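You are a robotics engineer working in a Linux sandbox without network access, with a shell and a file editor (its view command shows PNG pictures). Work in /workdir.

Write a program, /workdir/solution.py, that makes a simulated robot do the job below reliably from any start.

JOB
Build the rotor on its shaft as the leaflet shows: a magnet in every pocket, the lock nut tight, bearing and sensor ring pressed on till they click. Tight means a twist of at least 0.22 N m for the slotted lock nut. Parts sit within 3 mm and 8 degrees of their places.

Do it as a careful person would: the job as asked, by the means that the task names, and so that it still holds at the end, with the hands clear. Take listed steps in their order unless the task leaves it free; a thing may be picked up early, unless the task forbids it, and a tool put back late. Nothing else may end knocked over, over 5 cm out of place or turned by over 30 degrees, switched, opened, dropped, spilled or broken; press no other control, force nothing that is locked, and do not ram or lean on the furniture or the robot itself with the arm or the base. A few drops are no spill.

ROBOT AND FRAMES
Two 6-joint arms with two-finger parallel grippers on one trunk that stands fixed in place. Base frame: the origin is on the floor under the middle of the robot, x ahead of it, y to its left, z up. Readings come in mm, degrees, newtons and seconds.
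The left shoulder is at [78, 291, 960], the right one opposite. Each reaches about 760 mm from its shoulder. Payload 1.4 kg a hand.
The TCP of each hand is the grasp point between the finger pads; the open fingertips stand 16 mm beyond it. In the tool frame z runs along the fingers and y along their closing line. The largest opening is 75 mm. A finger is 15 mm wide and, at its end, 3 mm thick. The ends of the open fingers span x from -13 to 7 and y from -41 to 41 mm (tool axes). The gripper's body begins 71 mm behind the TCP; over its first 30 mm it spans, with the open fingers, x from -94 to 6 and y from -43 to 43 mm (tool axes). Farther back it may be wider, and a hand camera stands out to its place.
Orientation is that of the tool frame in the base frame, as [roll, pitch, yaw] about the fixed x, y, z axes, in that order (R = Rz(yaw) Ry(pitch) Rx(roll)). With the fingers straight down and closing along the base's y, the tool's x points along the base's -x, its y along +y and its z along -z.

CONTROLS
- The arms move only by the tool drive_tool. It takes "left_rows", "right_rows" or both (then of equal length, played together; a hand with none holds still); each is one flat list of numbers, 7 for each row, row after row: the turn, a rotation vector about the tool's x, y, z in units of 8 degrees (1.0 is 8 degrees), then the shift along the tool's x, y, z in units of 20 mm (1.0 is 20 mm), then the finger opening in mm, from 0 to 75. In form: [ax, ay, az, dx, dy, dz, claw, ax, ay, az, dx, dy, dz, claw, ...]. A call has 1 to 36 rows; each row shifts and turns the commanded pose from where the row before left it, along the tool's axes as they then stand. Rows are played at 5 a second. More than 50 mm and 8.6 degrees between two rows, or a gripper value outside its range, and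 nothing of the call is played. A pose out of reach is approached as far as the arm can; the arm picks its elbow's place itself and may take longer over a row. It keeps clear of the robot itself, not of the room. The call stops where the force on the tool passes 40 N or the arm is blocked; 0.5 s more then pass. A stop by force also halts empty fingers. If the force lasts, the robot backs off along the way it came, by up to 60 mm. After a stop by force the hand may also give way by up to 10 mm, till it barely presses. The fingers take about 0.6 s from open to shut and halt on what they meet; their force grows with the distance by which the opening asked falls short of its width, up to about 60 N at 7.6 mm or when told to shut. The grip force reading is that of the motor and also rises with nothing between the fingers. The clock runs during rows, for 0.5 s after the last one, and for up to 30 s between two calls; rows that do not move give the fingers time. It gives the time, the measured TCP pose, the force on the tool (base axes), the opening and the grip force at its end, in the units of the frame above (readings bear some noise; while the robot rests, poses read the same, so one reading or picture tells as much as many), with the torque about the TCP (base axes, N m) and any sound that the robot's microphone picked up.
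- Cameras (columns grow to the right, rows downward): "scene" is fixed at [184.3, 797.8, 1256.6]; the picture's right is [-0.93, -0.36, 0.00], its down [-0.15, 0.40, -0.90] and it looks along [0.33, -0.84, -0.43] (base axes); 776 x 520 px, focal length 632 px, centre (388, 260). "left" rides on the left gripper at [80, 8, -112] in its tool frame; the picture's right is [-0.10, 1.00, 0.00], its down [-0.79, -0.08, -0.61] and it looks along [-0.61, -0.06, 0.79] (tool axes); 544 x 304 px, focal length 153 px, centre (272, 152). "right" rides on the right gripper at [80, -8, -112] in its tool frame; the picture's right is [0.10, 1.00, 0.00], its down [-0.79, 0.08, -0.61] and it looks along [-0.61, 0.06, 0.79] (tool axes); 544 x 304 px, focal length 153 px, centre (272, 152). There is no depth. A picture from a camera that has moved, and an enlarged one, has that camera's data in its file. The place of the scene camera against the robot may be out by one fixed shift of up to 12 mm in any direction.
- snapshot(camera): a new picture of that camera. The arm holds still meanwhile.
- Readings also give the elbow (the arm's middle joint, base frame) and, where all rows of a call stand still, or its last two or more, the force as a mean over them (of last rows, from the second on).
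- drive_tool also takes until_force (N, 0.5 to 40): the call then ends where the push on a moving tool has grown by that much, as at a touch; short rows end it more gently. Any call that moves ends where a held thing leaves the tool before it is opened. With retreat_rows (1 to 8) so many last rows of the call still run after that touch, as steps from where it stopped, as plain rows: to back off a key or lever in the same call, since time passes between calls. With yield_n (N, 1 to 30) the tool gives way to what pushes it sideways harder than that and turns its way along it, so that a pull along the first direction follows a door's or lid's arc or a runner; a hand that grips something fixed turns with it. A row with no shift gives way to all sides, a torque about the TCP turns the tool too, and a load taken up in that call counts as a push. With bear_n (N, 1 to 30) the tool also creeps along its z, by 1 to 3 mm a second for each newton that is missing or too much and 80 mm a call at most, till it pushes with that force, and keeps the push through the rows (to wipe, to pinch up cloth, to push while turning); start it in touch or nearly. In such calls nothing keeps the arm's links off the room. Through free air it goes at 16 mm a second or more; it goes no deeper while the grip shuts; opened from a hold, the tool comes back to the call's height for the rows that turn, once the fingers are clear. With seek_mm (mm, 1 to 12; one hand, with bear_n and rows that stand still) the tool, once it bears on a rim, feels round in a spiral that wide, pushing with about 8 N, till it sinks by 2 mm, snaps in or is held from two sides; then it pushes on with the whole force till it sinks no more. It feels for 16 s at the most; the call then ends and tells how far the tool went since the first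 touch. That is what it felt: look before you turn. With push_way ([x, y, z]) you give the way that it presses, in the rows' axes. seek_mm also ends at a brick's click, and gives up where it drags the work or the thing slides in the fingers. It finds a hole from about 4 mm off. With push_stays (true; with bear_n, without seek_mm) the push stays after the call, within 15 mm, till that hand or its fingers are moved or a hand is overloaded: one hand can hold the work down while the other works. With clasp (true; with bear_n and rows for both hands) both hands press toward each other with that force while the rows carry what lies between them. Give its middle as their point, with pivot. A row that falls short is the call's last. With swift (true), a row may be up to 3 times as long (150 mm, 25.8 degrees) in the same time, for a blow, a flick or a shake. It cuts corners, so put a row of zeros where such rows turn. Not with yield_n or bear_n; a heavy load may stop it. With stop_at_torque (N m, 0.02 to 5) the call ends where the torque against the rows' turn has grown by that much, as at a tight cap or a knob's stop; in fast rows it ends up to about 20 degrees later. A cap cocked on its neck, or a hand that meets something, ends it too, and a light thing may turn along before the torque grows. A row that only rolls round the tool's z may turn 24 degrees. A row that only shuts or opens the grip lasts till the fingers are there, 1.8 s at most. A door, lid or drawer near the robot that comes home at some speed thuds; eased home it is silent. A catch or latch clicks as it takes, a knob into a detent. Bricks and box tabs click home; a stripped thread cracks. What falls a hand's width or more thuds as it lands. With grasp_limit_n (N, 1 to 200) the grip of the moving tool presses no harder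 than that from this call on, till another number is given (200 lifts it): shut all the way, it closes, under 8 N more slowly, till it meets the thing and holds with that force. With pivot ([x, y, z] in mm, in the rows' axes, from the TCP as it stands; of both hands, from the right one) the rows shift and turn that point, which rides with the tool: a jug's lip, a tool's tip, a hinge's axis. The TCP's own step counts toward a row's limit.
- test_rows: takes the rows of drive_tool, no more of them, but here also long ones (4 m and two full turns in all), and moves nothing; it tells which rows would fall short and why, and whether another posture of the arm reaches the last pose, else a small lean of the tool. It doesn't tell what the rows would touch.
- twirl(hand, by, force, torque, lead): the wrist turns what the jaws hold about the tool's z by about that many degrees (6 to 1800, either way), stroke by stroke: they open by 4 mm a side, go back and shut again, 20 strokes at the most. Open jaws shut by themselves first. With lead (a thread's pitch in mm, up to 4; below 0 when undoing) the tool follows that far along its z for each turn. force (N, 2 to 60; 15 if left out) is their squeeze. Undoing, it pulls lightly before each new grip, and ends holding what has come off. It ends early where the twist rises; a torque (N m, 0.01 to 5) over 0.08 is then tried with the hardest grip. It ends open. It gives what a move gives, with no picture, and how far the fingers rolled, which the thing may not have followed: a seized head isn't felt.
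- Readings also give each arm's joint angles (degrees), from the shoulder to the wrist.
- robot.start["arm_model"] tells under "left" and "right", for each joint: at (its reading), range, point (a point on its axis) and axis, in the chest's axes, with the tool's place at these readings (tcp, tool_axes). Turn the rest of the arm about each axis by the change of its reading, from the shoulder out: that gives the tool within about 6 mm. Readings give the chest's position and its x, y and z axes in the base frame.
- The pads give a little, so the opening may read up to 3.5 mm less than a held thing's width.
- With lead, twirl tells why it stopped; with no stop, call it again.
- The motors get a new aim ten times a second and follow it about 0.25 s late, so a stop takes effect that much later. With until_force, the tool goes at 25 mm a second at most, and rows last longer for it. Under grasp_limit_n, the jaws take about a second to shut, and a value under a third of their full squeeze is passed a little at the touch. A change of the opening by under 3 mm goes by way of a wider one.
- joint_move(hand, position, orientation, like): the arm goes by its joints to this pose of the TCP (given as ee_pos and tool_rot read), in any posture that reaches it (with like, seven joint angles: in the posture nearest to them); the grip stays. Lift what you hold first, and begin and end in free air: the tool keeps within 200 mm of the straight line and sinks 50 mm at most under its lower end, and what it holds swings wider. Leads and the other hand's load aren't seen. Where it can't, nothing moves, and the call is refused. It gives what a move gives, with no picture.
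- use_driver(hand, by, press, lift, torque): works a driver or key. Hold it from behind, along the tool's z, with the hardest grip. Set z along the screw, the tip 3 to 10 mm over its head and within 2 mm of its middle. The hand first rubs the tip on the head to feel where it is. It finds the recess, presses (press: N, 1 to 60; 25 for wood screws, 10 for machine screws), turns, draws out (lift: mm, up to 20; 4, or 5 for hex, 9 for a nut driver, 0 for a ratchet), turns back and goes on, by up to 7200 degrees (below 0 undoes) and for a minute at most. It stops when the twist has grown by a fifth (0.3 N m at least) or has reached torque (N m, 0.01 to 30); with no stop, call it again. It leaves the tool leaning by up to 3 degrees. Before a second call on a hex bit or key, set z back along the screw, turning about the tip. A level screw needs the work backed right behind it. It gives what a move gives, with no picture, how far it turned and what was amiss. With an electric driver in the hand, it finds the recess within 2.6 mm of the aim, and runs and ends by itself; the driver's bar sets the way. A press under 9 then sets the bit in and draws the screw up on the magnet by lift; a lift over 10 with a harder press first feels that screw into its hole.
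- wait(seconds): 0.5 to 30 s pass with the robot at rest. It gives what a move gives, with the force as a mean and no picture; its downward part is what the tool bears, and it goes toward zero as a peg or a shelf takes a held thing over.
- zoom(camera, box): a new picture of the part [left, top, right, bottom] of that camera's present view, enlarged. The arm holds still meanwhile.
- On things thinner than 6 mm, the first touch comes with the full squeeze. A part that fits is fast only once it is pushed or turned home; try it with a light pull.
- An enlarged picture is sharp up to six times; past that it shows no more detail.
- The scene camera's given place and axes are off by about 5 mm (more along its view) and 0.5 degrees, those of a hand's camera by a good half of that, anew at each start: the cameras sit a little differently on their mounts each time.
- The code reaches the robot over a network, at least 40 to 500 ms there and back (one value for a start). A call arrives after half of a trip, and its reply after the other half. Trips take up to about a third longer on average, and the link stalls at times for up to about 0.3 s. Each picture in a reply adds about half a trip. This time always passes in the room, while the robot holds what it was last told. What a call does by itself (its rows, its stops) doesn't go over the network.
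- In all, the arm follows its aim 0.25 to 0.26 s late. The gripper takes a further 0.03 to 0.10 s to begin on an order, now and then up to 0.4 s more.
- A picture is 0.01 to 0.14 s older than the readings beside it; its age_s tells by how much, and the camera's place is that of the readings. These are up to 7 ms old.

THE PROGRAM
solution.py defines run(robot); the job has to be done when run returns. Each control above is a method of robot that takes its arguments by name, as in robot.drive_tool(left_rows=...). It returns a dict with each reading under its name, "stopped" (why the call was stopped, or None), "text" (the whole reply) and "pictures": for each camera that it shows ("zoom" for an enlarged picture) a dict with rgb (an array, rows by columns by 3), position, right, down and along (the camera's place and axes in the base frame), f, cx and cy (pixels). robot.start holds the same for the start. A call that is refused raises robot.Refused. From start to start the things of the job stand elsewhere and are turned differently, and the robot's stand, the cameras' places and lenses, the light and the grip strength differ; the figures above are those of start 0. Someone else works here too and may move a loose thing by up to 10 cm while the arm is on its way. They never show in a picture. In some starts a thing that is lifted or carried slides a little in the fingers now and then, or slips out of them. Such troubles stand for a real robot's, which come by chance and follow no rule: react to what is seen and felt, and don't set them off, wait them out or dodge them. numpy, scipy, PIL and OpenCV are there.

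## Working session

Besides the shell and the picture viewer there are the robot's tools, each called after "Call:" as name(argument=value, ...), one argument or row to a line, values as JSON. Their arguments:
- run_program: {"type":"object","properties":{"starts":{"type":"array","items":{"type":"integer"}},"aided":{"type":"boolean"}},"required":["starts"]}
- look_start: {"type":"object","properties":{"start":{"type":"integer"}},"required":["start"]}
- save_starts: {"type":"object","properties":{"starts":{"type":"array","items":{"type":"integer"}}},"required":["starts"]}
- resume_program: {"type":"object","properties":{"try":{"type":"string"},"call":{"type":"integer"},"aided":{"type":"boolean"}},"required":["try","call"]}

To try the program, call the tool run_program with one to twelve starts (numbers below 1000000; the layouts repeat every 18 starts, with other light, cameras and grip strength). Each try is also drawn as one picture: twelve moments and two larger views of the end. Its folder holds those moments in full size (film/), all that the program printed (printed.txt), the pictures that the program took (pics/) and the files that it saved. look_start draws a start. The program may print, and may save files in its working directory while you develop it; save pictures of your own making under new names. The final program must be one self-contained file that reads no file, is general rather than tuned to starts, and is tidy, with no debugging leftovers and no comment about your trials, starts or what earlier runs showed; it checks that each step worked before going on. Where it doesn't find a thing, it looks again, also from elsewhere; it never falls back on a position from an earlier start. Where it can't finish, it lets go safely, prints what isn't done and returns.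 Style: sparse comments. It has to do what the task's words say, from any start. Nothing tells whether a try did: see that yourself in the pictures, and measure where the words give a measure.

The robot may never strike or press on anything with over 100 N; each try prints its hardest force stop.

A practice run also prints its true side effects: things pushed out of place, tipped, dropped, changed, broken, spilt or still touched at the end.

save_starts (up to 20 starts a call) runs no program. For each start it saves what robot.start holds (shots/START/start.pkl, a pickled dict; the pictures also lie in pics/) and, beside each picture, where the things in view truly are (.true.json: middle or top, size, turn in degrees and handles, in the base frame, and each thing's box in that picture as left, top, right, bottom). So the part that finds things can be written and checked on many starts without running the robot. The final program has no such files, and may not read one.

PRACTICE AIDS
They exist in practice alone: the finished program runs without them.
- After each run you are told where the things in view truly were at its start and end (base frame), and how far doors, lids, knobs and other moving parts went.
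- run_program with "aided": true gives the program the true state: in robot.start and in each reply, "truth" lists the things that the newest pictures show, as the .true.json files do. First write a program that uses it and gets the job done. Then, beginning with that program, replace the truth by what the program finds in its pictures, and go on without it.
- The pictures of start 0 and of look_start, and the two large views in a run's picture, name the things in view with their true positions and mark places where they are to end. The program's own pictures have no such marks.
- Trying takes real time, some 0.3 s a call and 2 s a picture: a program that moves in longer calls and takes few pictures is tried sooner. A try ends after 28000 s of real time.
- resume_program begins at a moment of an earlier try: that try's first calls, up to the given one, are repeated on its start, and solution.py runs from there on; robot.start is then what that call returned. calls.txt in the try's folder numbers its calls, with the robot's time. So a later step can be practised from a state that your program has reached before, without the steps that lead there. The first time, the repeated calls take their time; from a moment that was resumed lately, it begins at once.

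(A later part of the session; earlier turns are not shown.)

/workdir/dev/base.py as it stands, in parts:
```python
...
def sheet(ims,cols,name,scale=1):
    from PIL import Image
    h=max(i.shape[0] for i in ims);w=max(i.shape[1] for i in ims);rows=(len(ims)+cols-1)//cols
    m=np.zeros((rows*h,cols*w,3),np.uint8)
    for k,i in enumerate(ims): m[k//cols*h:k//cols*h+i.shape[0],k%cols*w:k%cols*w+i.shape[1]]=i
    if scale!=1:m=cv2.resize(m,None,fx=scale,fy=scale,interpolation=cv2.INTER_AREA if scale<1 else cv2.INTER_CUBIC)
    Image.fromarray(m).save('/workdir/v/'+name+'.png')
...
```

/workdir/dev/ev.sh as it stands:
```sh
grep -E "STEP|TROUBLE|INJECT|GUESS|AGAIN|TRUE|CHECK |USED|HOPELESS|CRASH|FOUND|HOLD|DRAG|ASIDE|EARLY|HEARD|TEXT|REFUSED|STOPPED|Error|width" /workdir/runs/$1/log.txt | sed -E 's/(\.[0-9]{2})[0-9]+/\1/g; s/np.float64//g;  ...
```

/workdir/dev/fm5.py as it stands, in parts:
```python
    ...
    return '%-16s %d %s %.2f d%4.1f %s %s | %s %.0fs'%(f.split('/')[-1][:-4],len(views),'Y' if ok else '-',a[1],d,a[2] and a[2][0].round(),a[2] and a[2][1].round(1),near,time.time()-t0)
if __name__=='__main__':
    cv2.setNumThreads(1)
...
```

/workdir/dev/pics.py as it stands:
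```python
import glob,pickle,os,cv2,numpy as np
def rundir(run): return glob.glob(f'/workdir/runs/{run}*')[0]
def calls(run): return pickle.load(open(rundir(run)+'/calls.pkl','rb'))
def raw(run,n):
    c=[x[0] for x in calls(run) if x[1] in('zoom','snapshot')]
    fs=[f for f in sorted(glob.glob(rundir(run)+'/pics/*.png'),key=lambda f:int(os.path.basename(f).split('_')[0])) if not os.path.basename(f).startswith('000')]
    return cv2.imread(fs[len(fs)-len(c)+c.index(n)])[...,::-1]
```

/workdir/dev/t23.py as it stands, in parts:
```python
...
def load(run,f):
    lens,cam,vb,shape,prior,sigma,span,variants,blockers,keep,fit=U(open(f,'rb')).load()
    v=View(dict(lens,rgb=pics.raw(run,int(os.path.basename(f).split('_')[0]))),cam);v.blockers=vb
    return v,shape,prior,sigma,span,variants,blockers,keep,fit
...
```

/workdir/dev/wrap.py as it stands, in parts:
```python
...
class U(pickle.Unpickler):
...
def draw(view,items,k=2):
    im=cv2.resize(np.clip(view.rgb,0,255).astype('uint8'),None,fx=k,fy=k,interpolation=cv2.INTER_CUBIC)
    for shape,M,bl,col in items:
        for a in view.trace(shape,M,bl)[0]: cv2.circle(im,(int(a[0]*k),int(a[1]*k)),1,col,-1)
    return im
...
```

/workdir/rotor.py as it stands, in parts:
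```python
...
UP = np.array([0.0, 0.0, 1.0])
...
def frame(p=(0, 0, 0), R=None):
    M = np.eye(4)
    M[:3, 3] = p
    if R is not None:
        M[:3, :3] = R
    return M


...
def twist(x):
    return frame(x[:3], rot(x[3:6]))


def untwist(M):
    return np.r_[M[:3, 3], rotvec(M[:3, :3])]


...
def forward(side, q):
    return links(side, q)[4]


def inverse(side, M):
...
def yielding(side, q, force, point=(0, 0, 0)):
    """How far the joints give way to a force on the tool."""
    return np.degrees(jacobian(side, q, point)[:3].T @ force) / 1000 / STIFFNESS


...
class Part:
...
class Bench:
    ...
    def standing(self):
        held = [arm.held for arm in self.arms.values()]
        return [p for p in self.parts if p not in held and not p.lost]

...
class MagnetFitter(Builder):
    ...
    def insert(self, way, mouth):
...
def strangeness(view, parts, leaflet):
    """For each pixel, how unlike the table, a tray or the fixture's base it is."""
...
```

```bash
cd /workdir; sh dev/ev.sh 049_start128 150 | grep -v "width\|TEXT"
```

```text
[130] STEP drop stack | real 268
[140] INJECT stack [411. 94. 901.] t 0.43
[141] HEARD thud
[142] TROUBLE a stack slipped out of the left hand
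[152] TRUE ([393.0, 74.0, 753.0], 0, [740.0, 766.0]) spot [420. 93.]
[152] GUESS stack 0.94 (([393.93, 72.88, 753.63]), ([-0., -0., 1.]))
[152] FOUND stack [393.9 72.85 753.63] [-0. -0. 1.]
[153] CHECK stack [394. 73. 754.] ([393.0, 74.0, 753.0], 0, [740.0, 766.0]) 25s
[153] STEP drop magnet | real 316
[164] INJECT magnet [523. 225. 929.] t 0.56
[165] HEARD thud, thud
[166] TROUBLE a magnet slipped out of the left hand
[176] TRUE ([509.0, -36.0, 742.0], 90, [740.0, 745.0]) spot [521. 226.]
[176] GUESS magnet 0.1 (([403.55, 301.37, 757.28]), ([0. , 0.01, 1. ]))
[188] TRUE ([509.0, -36.0, 742.0], 90, [740.0, 745.0]) spot [508. -36.]
[188] GUESS magnet 0.72 (([506.87, -35.64, 743.11]), ([-1. , 0.01, 0. ]))
[188] FOUND magnet [506.87 -35.64 743.11] [-1. 0.01 0. ]
[198] ASIDE 0.99 [ 345. -105. 740. 0. 0. 90.] False -34.37
[206] CHECK magnet [ 341. -108. 752.] ([342.0, -110.0, 752.0], 180, [740.0, 764.0]) 69s
[243] USED True
[243] STEP drop bearing | real 479
[254] INJECT bearing [530. 99. 927.] t 0.97
[256] TROUBLE a bearing slipped out of the left hand
[266] TRUE None spot [530. 99.]
[266] GUESS bearing 0.81 (([530.64, 99.99, 878.19]), ([ 0.03, -0.03, 1. ]))
[266] FOUND bearing [530.49 99.82 878.2 ] [ 0.03 -0.03 1. ]
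[267] CHECK bearing [530. 100. 878.] None 28s
[267] STEP drop magnet | real 529
[277] INJECT magnet [515. 134. 836.] t 0.94
[279] TROUBLE a magnet slipped out of the left hand
[308] TRUE ([516.0, 133.0, 766.0], 0, [754.0, 778.0]) spot [516. 132.]
[308] GUESS magnet 0.45 (([519.38, 122.29, 772.45]), ([-0.66, 0.57, -0.48]))
[320] TRUE ([516.0, 133.0, 766.0], 0, [754.0, 778.0]) spot [519. 122.]
[320] AGAIN magnet 0.63 (([516.68, 133.27, 764.99]), ([0., 0., 1.]))
[331] TRUE ([516.0, 133.0, 766.0], 0, [754.0, 778.0]) spot [516. 132.]
[331] GUESS magnet 0.40 (([507.26, 125.82, 768.07]), ([-0.07, 0.06, 1. ]))
[353] TRUE ([516.0, 133.0, 766.0], 0, [754.0, 778.0]) spot [530. 145.]
[353] GUESS magnet 0.49 (([520.25, 118.01, 769.07]), ([-0.64, 0.4 , 0.66]))
[365] TRUE ([516.0, 133.0, 766.0], 0, [754.0, 778.0]) spot [520. 118.]
[365] AGAIN magnet 0.63 (([515.93, 133.2 , 765.75]), ([-0., 0., 1.]))
[376] TRUE ([516.0, 133.0, 766.0], 0, [754.0, 778.0]) spot [530. 145.]
[376] GUESS magnet 0.68 (([516.61, 134.65, 765.99]), ([-0.02, -0. , 1. ]))
[376] FOUND magnet [516.75 134.52 765.99] [-0.02 -0. 1. ]
[377] CHECK magnet [517. 135. 766.] ([516.0, 133.0, 766.0], 0, [754.0, 778.0]) 325s
[467] TROUBLE a magnet does not go into its pocket
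[469] ASIDE 0.00 [ 345. -105. 740. 0. 0. -60.] False 49.99
[568] USED True
[568] STEP drop ring | real 1375
[571] TROUBLE a ring is not where it was
[584] TRUE None spot [ 332. -197.]
[584] GUESS ring 0.46 (([ 275.42, -232.4 , 754.2 ]), ([-0.97, -0. , -0.24]))
[590] TROUBLE the right arm was stopped
[601] TRUE None spot [ 332. -197.]
[601] GUESS ring 0.33 (([ 287.19, -232.66, 759.22]), ([-0.99, -0.01, 0.1 ]))
[613] TRUE None spot [ 310. -124.]
[613] GUESS ring 0.84 (([ 310.27, -123.13, 746.7 ]), ([ 0.01, -0. , 1. ]))
[613] FOUND ring [ 310.32 -123.14 746.7 ] [ 0.01 -0. 1. ]
[614] CHECK ring [ 310. -123. 747.] None 66s
[614] STEP drop magnet | real 1448
[624] INJECT magnet [509. -95. 790.] t 0.28
[626] TROUBLE a magnet slipped out of the right hand
[636] TRUE ([506.0, -94.0, 742.0], 90, [740.0, 745.0]) spot [511. -93.]
[636] GUESS magnet 0.90 (([505.08, -93.47, 741.9 ]), ([-1. , -0. , -0.01]))
[636] FOUND magnet [505.08 -93.47 741.9 ] [-1. 0. 0.01]
[646] ASIDE 2.00 [ 405. -285. 740. 0. 0. 0.] True -48.45
[668] ASIDE 1.87 [ 405. -285. 740. 0. 0. -75.] False -39.98
[675] CHECK magnet [ 401. -285. 752.] ([405.0, -285.0, 752.0], 0, [740.0, 764.0]) 109s
[699] USED True
```

```bash
cd /workdir; cat > dev/ev2.py <<'E'
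import sys,re,glob
# compact view of a drop-test log
f=glob.glob(f'/workdir/runs/{sys.argv[1]}*/log.txt')[0];true=None;lo=int(sys.argv[2]) if len(sys.argv)>2 else 0;hi=int(sys.argv[3]) if len(sys.argv)>3 else 9999
for l in open(f):
    m=re.match(r'\[(\d+)\] (\w+) ?(.*)',l)
    if not m or not lo<=int(m[1])<=hi: continue
    n,k,r=m.groups()
    r=re.sub(r'np.float64|array|[()\[\],]','',r);r=re.sub(r'(-?\d{2,})\.\d*',r'\1',r);r=re.sub(r'(\.\d\d)\d+',r'\1',r);r=re.sub(r'\. ',' ',r);r=re.sub(' +',' ',r)
    if k=='TRUE':
        t,sp=r.split('spot');pre=('' if t==true else f'TRUE {t}| ')+'at'+sp;true=t
    elif k in('GUESS','AGAIN'): print(n,globals().get('pre',''),k[0],r.split(' ',1)[1])
    elif k in('INJECT','CHECK','USED','HOPELESS','CRASH','ASIDE','DRAG','EARLY','STOPPED','REFUSED','NOT') or k=='TROUBLE' and ('slipped' not in r or not inj) or k=='STEP' and 'drop' not in r: print(n,k,r[:110])
    elif k=='HOLD': print(n,k,' '.join(r.split()[:4]))
    inj=k=='INJECT' or globals().get('inj') and k in('HEARD','TEXT')
E
python3 dev/ev2.py 049_start121; echo; python3 dev/ev2.py 049_start131
```

```text
151 INJECT bearing 536 5 930 t 0.89
163 TRUE None | at 537 4. G 0.23 531 -8.53 825 -0.01 -0.01 1 
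174 at 537 4. G 0.27 534 -1.24 825 0.04 -0.01 1 
196 at 575 0. G 0.25 554 18 780 -1 -0 -0.02
207 at 575 0. G 0.29 547 -17 772 -1 -0 0.
218 at 530 45 G 0.74 496 29 756 -0.01 -0.01 1 
219 CHECK bearing 497 30 757 None 143s
229 INJECT magnet 531 68 827 t 0.80
241 TRUE 578 106 742 90 740 745 | at 534 65 G 0.73 577 105 741 -1 0 -0.
241 HOLD 15 left 50 Gripwidth=24
255 ASIDE 2.01 405 0 740 0 0 -45 True -51
263 HOLD 2.00 right 50 Gripwidth=16
268 HOLD 2.09 right 50 Gripwidth=16
282 ASIDE 1.86 390 -285 740 0 0 -75 False -41
290 CHECK magnet 388 -286 752 393 -286 752 0 740 764 113s
322 USED True
333 INJECT ring 610 -224 860 t 0.23
345 TRUE None | at 609 -225 G 0.79 622 -222 742 -0.03 -0.01 1 
346 CHECK ring 622 -223 743 None 18s
355 INJECT magnet 544 -111 975 t 0.45
367 TRUE -757 812 2.0 90 0.0 5.0 | at 541 -113 G 0.19 520 -53 763 -0.03 1 0.01
384 at 418 -628 G 0.42 451 -650 752 0 0 -1.
396 at 530 -45 G 0.28 522 -28 776 -0.36 0.69 0.62
407 at 530 -45 G 0.35 501 4.72 776 -0.03 0.76 -0.65
418 at 479 -187 G 0.28 496 -174 757 -0.48 0.23 -0.85
429 at 575 0. G 0.36 515 28 775 -0.01 0.64 -0.77
440 at 575 0. G 0.28 524 -25 773 -0.01 0.88 -0.47
451 at 485 0. G 0.30 504 2.52 769 -0.03 1 -0.07
462 at 485 0. G 0.29 512 -5.3 763 -0.55 0.39 0.74
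471 at 485 -257 G 0.11 500 -172 756 -0.01 0 1 
482 at 530 45 G 0.35 500 2.45 776 -0.51 0.57 0.65
493 at 530 45 G 0.39 514 26 776 -0.01 0.49 -0.87
504 at 547 193 G 0.41 551 238 749 -0.59 0.02 0.81
513 at 513 254 G 0.48 550 242 749 -0.6 0.61 -0.51
525 at 551 243 A 0.28 552 242 745 -0.59 0.81 0 
538 at 530 62 G 0.34 510 9.58 762 -0.68 -0.19 0.71
557 at 742 -44 G 0 None
577 at 796 188 G 0 None
580 at 842 192 G 0 None
595 at 541 -113 G 0.19 521 -56 765 0.01 0 1 
612 at 394 -630 G 0.25 392 -652 752 -0 0 -1.
624 at 530 -45 G 0.29 496 -38 753 -0.57 0.33 -0.76
635 at 530 -45 G 0.36 501 5.99 777 -0.02 0.75 -0.66
641 at 502 6. A 0.37 510 10 764 -0.71 0.17 0.68
652 at 477 -188 G 0.30 503 -177 748 -0.5 0.87 0 
663 at 575 0. G 0.38 516 29 774 0 0.66 -0.75
669 at 517 29 A 0.40 515 16 765 -0.77 0.15 -0.62
680 at 575 0. G 0.28 524 -25 773 -0.02 0.88 -0.48
691 at 485 0. G 0.28 504 2.78 769 -0.03 1 -0.07
702 at 485 0. G 0.30 508 -0.7 769 -0.52 0.58 -0.62
711 at 484 -257 G 0.11 500 -172 756 -0.01 0 1 
722 at 530 45 G 0.38 515 21 771 -0.33 0.65 0.69

61 EARLY stack
71 ASIDE 9.71e-05 405 285 740 0 0 60 False 55
166 INJECT magnet 564 -70 843 t 0.95
204 TRUE 396 -172 748 90 740 757 | at 568 -69 G 0.28 560 -97 776 -0.66 0.5 -0.56
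215 at 568 -69 G 0.35 561 -92 771 -0.02 1 -0 
227 at 396 -170 G 0.67 397 -168 749 0 1 -0.
239 at 398 -168 A 0.65 397 -168 749 0 1 -0.
239 HOLD 1.01 right 55 Gripwidth=4.6
251 ASIDE 1.80 405 -225 740 0 0 75 False -34
260 CHECK magnet 404 -225 752 None 208s
283 USED True
294 INJECT magnet 442 84 783 t -0.11
308 TRUE 439 76 757 57 744 771 | at 442 84 G 0.47 438 77 758 0.01 0.84 -0.54
320 at 439 77 A 0.40 439 76 757 0.01 0.84 -0.54
332 at 450 -648 G 0 None
347 at 428 102 G 0.41 435 72 756 -0 0.53 0.85
356 at 467 160 G 0.34 464 122 758 -0.58 0.12 -0.8 
367 at 581 -54 G 0.36 571 -75 772 -0.03 0.04 -1 
378 at 581 -54 G 0.33 594 -82 767 -0.04 0.02 1 
389 at 536 -99 G 0.25 560 -96 770 -0.74 0.59 -0.33
400 at 536 -99 G 0.39 561 -101 768 -0 -0 1.
411 at 626 -99 G 0.24 571 -123 775 -0.26 0.02 0.96
416 at 626 -99 G 0 None
427 at 581 -144 G 0.28 545 -94 763 -0.44 0.59 -0.68
432 at 581 -144 G 0 None
443 at 465 -300 G 0 None
452 at 482 -368 G 0 None
460 at 828 68 G 0 None
464 at 828 68 G 0 None
503 at 442 84 G 0.50 438 77 759 0.01 0.85 -0.53
515 at 439 78 A 0.39 439 76 757 0.01 0.84 -0.54
527 at 450 -648 G 0 None
542 at 428 102 G 0.41 436 72 755 0.01 0.53 0.84
554 at 436 72 A 0.38 439 77 758 0.01 0.84 -0.55
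563 at 467 160 G 0.49 468 117 750 -0.58 -0 0.82
575 at 469 118 A 0.26 439 77 755 0.01 0.02 1 
586 at 581 -54 G 0.39 572 -75 773 -0.03 0.04 -1 
592 at 572 -75 A 0.21 555 -96 772 -0.31 0.55 -0.78
603 at 581 -54 G 0.34 562 -95 770 -0.01 0.99 -0.13
614 at 536 -99 G 0.29 559 -95 771 -0.57 0.6 -0.56
625 at 536 -99 G 0.38 561 -101 768 0 0.01 1 
631 at 561 -101 A 0.35 564 -84 771 -0.53 0.61 -0.59
642 at 626 -99 G 0.31 599 -125 760 -0 1 -0.08
647 at 626 -99 G 0 None
658 at 581 -144 G 0.28 574 -118 761 -0.85 0.38 -0.35
663 at 581 -144 G 0 None
674 at 465 -302 G 0 None
683 at 482 -370 G 0 None
691 at 798 64 G 0 None
694 at 844 70 G 0 None
698 at 844 70 G 0 None
726 HOPELESS a magnet was not found again
```

```bash
cd /workdir; cat > dev/cs.py <<'E'
import sys;sys.path.insert(0,'/workdir/dev')
import pics,numpy as np
c={x[0]:x for x in pics.calls(sys.argv[1])};s=sys.argv[2]
for n in range(int(sys.argv[3]),int(sys.argv[4])+1):
    e=c[n][3];k=c[n][2]
    if s+'_ee_pos' in e: print(n,c[n][1][:5],len(k.get(s+'_rows',[]))//7,*[np.round(e[s+x],1).tolist() for x in('_ee_pos','_joint angles','_contact_force','_gripper_width')],(e.get('stopped') or '')[:60])
E
python3 dev/cs.py 049_start120 left 125 131; grep "^\[12[0-9]\]\|^\[119\]" runs/049_start120/log.txt | cut -c1-200; python3 - <<'E'
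import sys;sys.path.insert(0,'/workdir/dev')
import pics,numpy as np
c={x[0]:x for x in pics.calls('049_start120')}
for n in (130,131): print(np.array(c[n][2]['left_rows']).reshape(-1,7)[:,:6].round(2).tolist())
print(c[130][3]['text'][:700])
E
python3 dev/cs.py 049_start128 right 585 592
```

```text
125 drive 6 [687.9, 352.5, 775.5] [-3.0, 66.8, 0.0, 55.8, 15.5, 101.0, 16.3] [-3.2, 0.0, 0.1] 75.1 
126 drive 5 [695.2, 354.2, 786.0] [-3.0, 66.5, 0.0, 55.2, 14.5, 101.6, 16.3] [1.3, 0.1, -0.7] 75.1 
127 drive 6 [688.1, 351.3, 774.1] [-3.0, 66.8, 0.0, 56.2, 14.9, 100.8, 16.3] [-3.4, -1.1, 0.6] 75.1 
128 drive 5 [692.2, 352.4, 781.0] [-2.9, 66.6, 0.0, 55.7, 14.7, 101.2, 16.3] [-2.4, -0.4, -0.1] 75.1 
129 drive 3 [692.4, 352.1, 781.1] [-2.9, 66.6, 0.0, 55.6, 14.7, 101.2, 16.3] [-2.6, -0.9, -0.3] 57.2 
130 drive 8 [688.7, 351.4, 808.3] [-2.9, 64.2, 0.0, 53.3, 20.8, 101.1, 16.3] [1.7, 1.0, -3.6] 57.2 stopped in row 8 (left hand): the arm was blocked; the comma
131 drive 7 [680.9, 351.1, 808.5] [-2.9, 63.8, 0.0, 52.8, 23.8, 101.1, 16.3] [1.3, -0.7, -3.1] 57.2 stopped in row 7 (left hand): the arm was blocked; the comma
[119] SEAT 51.0 50.97409918322637
[119] PLAN stack 1.866717445912236 left 40 58.0 21.639375144010916 -39.87771678744082 False
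[129] width 57.2
[[0.14, -0.33, -0.08, -1.25, -0.29, -0.63], [0.14, -0.33, -0.07, -1.25, -0.3, -0.62], [0.0, -0.0, -0.0, -0.31, -0.03, -0.29], [0.0, -0.0, -0.0, -0.36, -0.03, -0.33], [0.0, -0.0, -0.0, -0.31, -0.03, -0.29], [0.0, -0.0, -0.0, -0.16, -0.01, -0.15], [-0.0, 0.0, -0.0, 0.0, 0.0, -0.0], [-0.0, 0.0, -0.0, 0.0, 0.0, -0.0]]
[[0.1, -0.37, -0.07, -1.39, -0.23, -0.86], [0.03, -0.1, -0.02, -0.38, -0.06, -0.24], [0.03, -0.11, -0.02, -0.44, -0.07, -0.28], [0.03, -0.09, -0.02, -0.38, -0.06, -0.24], [0.01, -0.05, -0.01, -0.2, -0.03, -0.12], [0.0, -0.0, -0.0, 0.0, 0.0, -0.0], [0.0, -0.0, -0.0, 0.0, 0.0, -0.0]]
time_s: 249.5
left_ee_pos: [688.7, 351.4, 808.3]
left_tool_rot: [-176.2, 42.8, -155.1]
left_contact_force: [1.7, 1.0, -3.6]
left_mean force: [0.02, 0.2, -5.15]
left_ft_torque: [0.06, -0.02, 0.02]
left_gripper_width: 57.2
left_gripper_force: 59.9
left_joint angles: [-2.9, 64.2, 0.0, 53.3, 20.8, 101.1, 16.3]
left_elbow: [314.6, 311.8, 1076.2]
right_ee_pos: [249.2, -435.0, 1041.3]
right_tool_rot: [-179.9, 16.0, 144.0]
right_contact_force: [0.7, 0.6, 0.0]
right_mean force: [0.59, -0.29, 0.53]
right_ft_torque: [0.01, 0.01, 0.01]
right_gripper_width: 71.0
right_gripper_force: 0.1
right_joint angles: [-35.5, -12.0, 0.0, 100.6, 75.4, 90.2, 0.5]
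right_elbow: [30.3, -280.0, 1217.6]
left joints allow a
585 drive 28 [260.7, -209.9, 832.1] [15.6, 1.2, 0.0, 138.9, 39.9, 93.3, 75.9] [2.0, 0.6, -0.8] 74.7 
586 joint 0 [260.7, -209.9, 832.1] [15.6, 1.1, 0.0, 138.9, 39.9, 93.3, 75.9] [1.9, 0.0, -0.1] 74.7 
588 drive 13 [209.7, -178.4, 842.0] [28.9, -6.9, 0.0, 143.7, 43.4, 93.1, 78.9] [1.1, -0.1, -0.1] 74.7 
589 joint 0 [241.9, -160.0, 941.3] [28.7, -36.3, 0.0, 143.8, 43.1, 92.6, 78.8] [-0.1, -1.5, -0.6] 74.7 
590 wait 0 [242.0, -160.1, 941.4] [28.7, -36.3, 0.0, 143.8, 43.1, 92.7, 78.8] [0.1, -1.7, -0.2] 74.7 
591 drive 3 [242.4, -160.5, 941.5] [28.5, -36.3, 0.0, 143.8, 43.1, 92.6, 78.7] [-0.7, -0.5, -0.1] 74.7 
592 drive 7 [242.1, -160.9, 975.6] [28.5, -36.4, 0.0, 136.0, 51.0, 92.6, 78.7] [-0.5, -1.0, -1.5] 74.7 
```

```bash
cd /workdir; grep "^\[588\]" runs/049_start128/log.txt | cut -c1-260; python3 - <<'E'
import sys;sys.path.insert(0,'/workdir/dev')
import pickle,glob,numpy as np
from rotor import *
np.set_printoptions(precision=1,suppress=True,linewidth=200)
rows=[]
for f in glob.glob('/workdir/runs/04[5-9]*/trail.pkl'):
    for side,q,lag,way,dq,w,learn in pickle.load(open(f,'rb')):
        aim=q+lag-yielding(side,q,-UP*w)
        d=untwist(inv(forward(side,q))@forward(side,aim))
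        rows.append((norm(d[:3]),norm(d[3:]),w,learn,f.split('/')[-2],q,aim-q))
rows.sort(key=lambda r:-r[0]);print(len(rows))
for r in rows[:14]: print('%.1f mm %.1f deg'%r[:2],*r[2:])
rows.sort(key=lambda r:-r[1])
for r in rows[:4]: print('%.1f mm %.1f deg'%r[:2],*r[2:])
import pics
c={x[0]:x for x in pics.calls('049_start120')}
def pose(e): return frame(e['left_ee_pos'],Rotation.from_euler('xyz',e['left_tool_rot'],degrees=True).as_matrix())
M=pose(c[130][3])
for r in np.array(c[131][2]['left_rows']).reshape(-1,7): M=M@twist(np.r_[r[3:6]*20,r[:3]*8])
d=untwist(inv(pose(c[131][3]))@M);print('call131',norm(d[:3]),norm(d[3:]),inverse('left',M)-inverse('left',pose(c[131][3])),inverse('left',pose(c[131][3]))-inverse('left',pose(c[130][3])))
E
```

```text
[588] TEXT drive_tool None | right hand out of reach, approached as far as the arm can: row 4 (row 4: the arm would meet the robot's body; short by 27.0 mm and 5.0 degrees) / right joints allow a turn about the tool's z of: [0.0, -100.0]
5924
85.9 mm 10.8 deg 3.6 True 045_start66 [ 2.7 62.5 54.2 21.5 11.  15.9] [ 0.  -5.8 -1.3 -3.8  0.4  0. ]
70.1 mm 8.5 deg 3.6 True 046_start71 [-25.4  66.3  55.8  12.2  -8.7  -7.9] [-0.  -4.  -1.9 -2.6 -0.1  0. ]
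69.2 mm 9.1 deg 3.6 False 045_start59 [-39.4  51.9  54.1  21.7   8.    7.2] [ 0.1 -4.3 -1.3 -3.5 -0.5 -0.1]
63.8 mm 7.8 deg 3.6 True 046_start70 [-13.3  64.   54.   23.6  10.8  13.4] [ 0.  -4.3 -1.4 -2.2  0.4 -0.1]
63.8 mm 7.7 deg 3.6 True 045_start60 [21.8 62.3 58.6 21.  25.4 31.2] [ 0.  -4.2 -1.6 -1.8  1.2 -0. ]
63.0 mm 8.9 deg 3.6 True 045_start59 [-39.3  52.2  54.   21.8   9.    7.2] [ 0.4 -4.3  0.1 -4.7  1.  -0.9]
61.4 mm 7.0 deg 3.6 True 046_start67 [-22.7  59.9  65.8   9.6  30.7  29.6] [-0.1 -3.9 -2.  -1.   0.9  0. ]
58.5 mm 8.3 deg 3.6 False 045_start59 [-39.2  52.2  58.1  16.7   7.6   6.7] [ 0.4 -3.8 -0.2 -4.3 -0.6 -0.5]
57.7 mm 6.5 deg 3.6 True 045_start59 [10.9 74.  40.8 19.1 30.7 26.2] [ 0.  -3.7 -1.3 -1.4  0.9 -0. ]
56.0 mm 6.7 deg 3.6 True 045_start63 [-24.4  55.7  65.7  26.8  -3.2   0.2] [ 0.  -3.8 -2.1 -0.7 -0.  -0.1]
55.5 mm 6.5 deg 3.6 True 045_start64 [-4.2 60.6 55.9 38.2 15.8 29. ] [-0.  -4.3 -1.7 -0.5  0.4  0.1]
55.5 mm 8.6 deg 3.6 False 046_start0 [ 45.4  42.8  63.3  34.5  -9.6 -13.3] [-0.  -3.7 -1.  -3.9  0.1  0. ]
54.4 mm 7.0 deg 3.6 True 045_start64 [-13.   53.4  72.   22.8  31.8  44.7] [ 0.1 -4.2 -1.  -1.6  1.1  0.1]
52.0 mm 6.2 deg 3.6 True 046_start65 [-39.2  59.9  56.9  38.1  16.2  35. ] [ 0.  -3.9 -1.6 -0.7  0.4  0. ]
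85.9 mm 10.8 deg 3.6 True 045_start66 [ 2.7 62.5 54.2 21.5 11.  15.9] [ 0.  -5.8 -1.3 -3.8  0.4  0. ]
69.2 mm 9.1 deg 3.6 False 045_start59 [-39.4  51.9  54.1  21.7   8.    7.2] [ 0.1 -4.3 -1.3 -3.5 -0.5 -0.1]
63.0 mm 8.9 deg 3.6 True 045_start59 [-39.3  52.2  54.   21.8   9.    7.2] [ 0.4 -4.3  0.1 -4.7  1.  -0.9]
55.5 mm 8.6 deg 3.6 False 046_start0 [ 45.4  42.8  63.3  34.5  -9.6 -13.3] [-0.  -3.7 -1.  -3.9  0.1  0. ]
call131 68.30432608406657 8.257993180714047 [-0.  -4.5 -1.5 -2.2  0.  -0.1] [-0.  -0.4 -0.4  3.   0.   0. ]
```

```bash
cd /workdir; cat > dev/gap.py <<'E'
import sys;sys.path.insert(0,'/workdir/dev')
import pickle,glob,numpy as np
from rotor import *
np.set_printoptions(precision=1,suppress=True,linewidth=200)
def pose(e,s): return frame(e[s+'_ee_pos'],Rotation.from_euler('xyz',e[s+'_tool_rot'],degrees=True).as_matrix())
out=[]
for f in glob.glob('/workdir/runs/04[4-9]*/calls.pkl')+glob.glob('/workdir/runs/038*/calls.pkl')+glob.glob('/workdir/runs/05*/calls.pkl'):
    cmd={};last=None
    for n,name,k,e,_ in pickle.load(open(f,'rb')):
        if name=='joint_move': cmd[k['hand']]=frame(k['position'],Rotation.from_euler('xyz',k['orientation'],degrees=True).as_matrix())
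        if name=='drive_tool':
            s='left' if 'left_rows' in k else 'right';rows=np.array(k[s+'_rows']).reshape(-1,7)
            if s in cmd:
                M0=M=cmd[s];stop=e.get('stopped') or ''
                upto=int(stop.split('row ')[1].split()[0]) if 'row ' in stop else len(rows)
                for r in rows[:upto]: M=M@twist(np.r_[r[3:6]*20,r[:3]*8])
                cmd[s]=M;d=untwist(inv(pose(e,s))@M);a,b=inverse(s,M),inverse(s,pose(e,s))
                if a is not None and b is not None and 'reach' not in e['text'] and 'left the' not in stop:
                    out.append((norm(d[:3]),norm(d[3:]),a-b,norm((pose(e,s)-pose(last,s))[:3,3]),norm((M-M0)[:3,3]),upto,len(rows),'B' if 'block' in stop else stop[-20:],f.split('/')[-2],n,e[s+'_contact_force'][2]))
            if e.get('stopped') or 'out of reach' in e['text']: cmd={}
        if 'left_ee_pos' in e: last=e
out.sort(key=lambda r:-r[0])
p=lambda r: print('%.0fmm %.1fdeg'%r[:2],r[2],'moved %.0f of %.0f'%r[3:5],*r[5:])
for r in [r for r in out if r[7]][:14]: p(r)
print()
for r in [r for r in out if not r[7]][:14]: p(r)
E
python3 dev/gap.py
```

```text
77mm 9.3deg [-0.2 -4.6 -2.4 -2.3  0.4  0. ] moved 26 of 117 8 8 B 045_start66 125 -3.0
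74mm 9.2deg [ 0.  -4.7 -1.6 -3.   0.4 -0. ] moved 27 of 87 8 8 B 049_start120 130 -3.6

93mm 16.6deg [ 0.1  4.1  3.2  9.3  0.5 -0.1] moved 11 of 119 12 12  045_start64 689 9.6
91mm 16.5deg [ 0.2  4.3  2.9  9.3  0.2 -0.1] moved 7 of 89 12 12  047_start85 659 9.8
87mm 15.5deg [-0.2  4.5  3.   8.   0.4  0.1] moved 7 of 82 12 12  046_start65 741 10.8
86mm 15.3deg [-0.1  4.7  2.8  7.8 -0.1  0. ] moved 5 of 78 12 12  046_start72 766 11.1
84mm 15.1deg [-0.   4.6  2.6  7.8 -0.  -0.1] moved 6 of 78 12 12  047_start90 790 10.6
80mm 14.2deg [-0.1  4.4  2.7  7.1  0.1 -0.2] moved 6 of 72 12 12  045_start59 765 9.2
79mm 14.3deg [ 0.   4.2  2.7  7.4 -0.3 -0. ] moved 9 of 75 12 12  045_start60 672 9.8
79mm 14.7deg [-0.   3.9  2.7  8.1 -0.6  0.1] moved 10 of 86 12 12  046_start71 830 8.2
78mm 14.5deg [ 0.1  3.7  2.8  8.1 -0.5  0.1] moved 10 of 61 12 12  045_start61 685 8.3
77mm 14.2deg [ 0.1  4.3  2.6  7.3  0.1 -0.1] moved 8 of 71 12 12  045_start66 754 8.5
76mm 14.2deg [-0.1  4.   2.8  7.4 -0.  -0. ] moved 7 of 74 12 12  045_start64 721 9.3
75mm 14.1deg [ 0.1  3.8  2.6  7.8  0.3 -0.2] moved 10 of 72 12 12  045_start66 721 8.3
74mm 13.4deg [-0.2  4.1  2.9  6.5 -0.1 -0.1] moved 6 of 69 12 12  045_start59 804 8.4
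74mm 13.0deg [-0.   4.5  2.8  5.7 -0.1 -0.2] moved 5 of 75 12 12  046_start67 768 10.1
```

```bash
cd /workdir; cat > dev/case.py <<'E'
import sys;sys.path.insert(0,'/workdir/dev')
from wrap import *
import rotor as R,base
from rotor import *
def load(name):
    run,n=name.split(':');f=glob.glob(f'/workdir/runs/{run}*/cases/{n}.pkl')[0]
    b,part,views,spot,span,truth,drop=U(open(f,'rb')).load()
    for v in views: v.rgb=v.rgb.astype('float32')
    part.finds=[]
    return b,part,views,spot,span,truth,drop
def guess(b,part,views,spot,span): return (b.guess_magnet if part.kind=='magnet' else b.guess_round)(part,views,spot,span)
if __name__=='__main__':
    ims=[]
    for name in sys.argv[1:]:
        b,part,views,spot,span,truth,_=load(name);s,M=guess(b,part,views,spot,span)[:2]
        print(name,'%.2f'%s,M is not None and (Part(part.kind,M).middle,M[2,:3]),truth)
        for v in (views+views[-1:]*3)[:3]:
            im=draw(v,[(part.shape,M,(),(255,0,0))] if M is not None else [],1);cv2.putText(im,name,(4,16),0,.5,(255,255,0),1);ims.append(im)
        if os.environ.get('ST'):
            near=[p for p in b.standing() if norm(p.spot-spot)<190]
            ims+=[np.dstack([(strangeness(v,near,b.leaflet)*255).astype('uint8')]*3) for v in (views+views[-1:]*3)[:3]]
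    base.sheet(ims,3,'a')
E
ST=1 python3 dev/case.py 049_start131:320 049_start128:308; grep "^\[3[89][0-9]\]\|^\[4[0-6][0-9]\]" runs/049_start128/log.txt | grep -v " mv \|fit stack\|trim" | cut -c1-120 | head -50
```

```text
049_start131:320 0.40 (array([439.49,  76.  , 757.83]), array([ 0.01,  0.84, -0.54])) ([439.0, 76.0, 757.0], 57, [744.0, 771.0])
049_start128:308 0.45 (array([519.38, 122.29, 772.45]), array([-0.66,  0.57, -0.48])) ([516.0, 133.0, 766.0], 0, [754.0, 778.0])
[386] width 15.6
[393]  hover [-3.23  0.16  5.64]
[397]  touch [-2.17  1.22  0.8 ]
[398]  drag [0.74 1.28 0.51]
[399]  seen [-0.71  0.65  1.31 -0.15  6.52  0.12]
[402]  hover [-2.55  0.77  5.25]
[405]  touch [-3.61  0.34  0.4 ]
[406]  drag [-1.4  -0.26  0.05]
[407]  drag [-0.16 -1.46  0.28]
[408]  seen [-1.35 -0.6   1.56 -1.62  7.47  0.37]
[411]  hover [-2.57  0.14  2.58]
[415]  touch [-4.67  0.29 -1.01]
[416]  drag [-2.46 -0.71 -1.82]
[417]  drag [-0.96 -2.99 -2.06]
[418]  seen [-1.68 -1.69  1.65 -2.18  8.23  0.99]
[421]  hover [-3.09 -1.14  1.4 ]
[423]  touch [-3.81 -0.29 -0.54]
[424]  drag [-1.63  1.07 -1.26]
[425]  drag [-0.29 -0.26 -1.23]
[426]  seen [-1.44 -1.08  1.5  -1.21  8.13  1.2 ]
[429]  hover [-2.33 -0.17  4.21]
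[435]  touch [-3.31 -1.32 -0.81]
[436]  drag [-2.37 -1.34 -1.75]
[437]  drag [-0.8  -3.05 -1.79]
[438]  seen [-1.65 -1.68  1.6  -2.07  8.34  0.79]
[441]  hover [-3.54 -0.13  1.99]
[443]  touch [-5.15  0.45 -1.4 ]
[444]  drag [-3.77  0.39 -2.02]
[445]  drag [-2.38 -1.05 -2.11]
[446]  drag [-1.75 -1.09 -1.87]
[447]  seen [-4.31  0.04  0.7  -3.94  8.22  2.92]
[450]  hover [-2.86 -0.19  1.62]
[453]  touch [-4.23  1.   -0.94]
[454]  drag [-2.81  0.56 -1.71]
[455]  drag [-1.02 -1.5  -1.75]
[456]  drag [ 0.49 -3.34 -1.69]
[457]  seen [-1.24 -2.49  1.51 -2.58  7.57  1.97]
[460]  hover [-2.94  0.11  1.31]
[462]  touch [-3.68 -0.36 -0.63]
[463]  drag [-2.99 -0.26 -2.06]
[464]  drag [-1.13 -2.26 -2.15]
[465]  drag [-0.36 -3.04 -2.2 ]
[466]  seen [-1.47 -1.69  1.46 -1.87  7.86  1.29]
[467] TROUBLE a magnet does not go into its pocket
[469] ASIDE 0.0090299703660455 [ 345. -105.  740.    0.    0.  -60.] False 49.99309506779585
```

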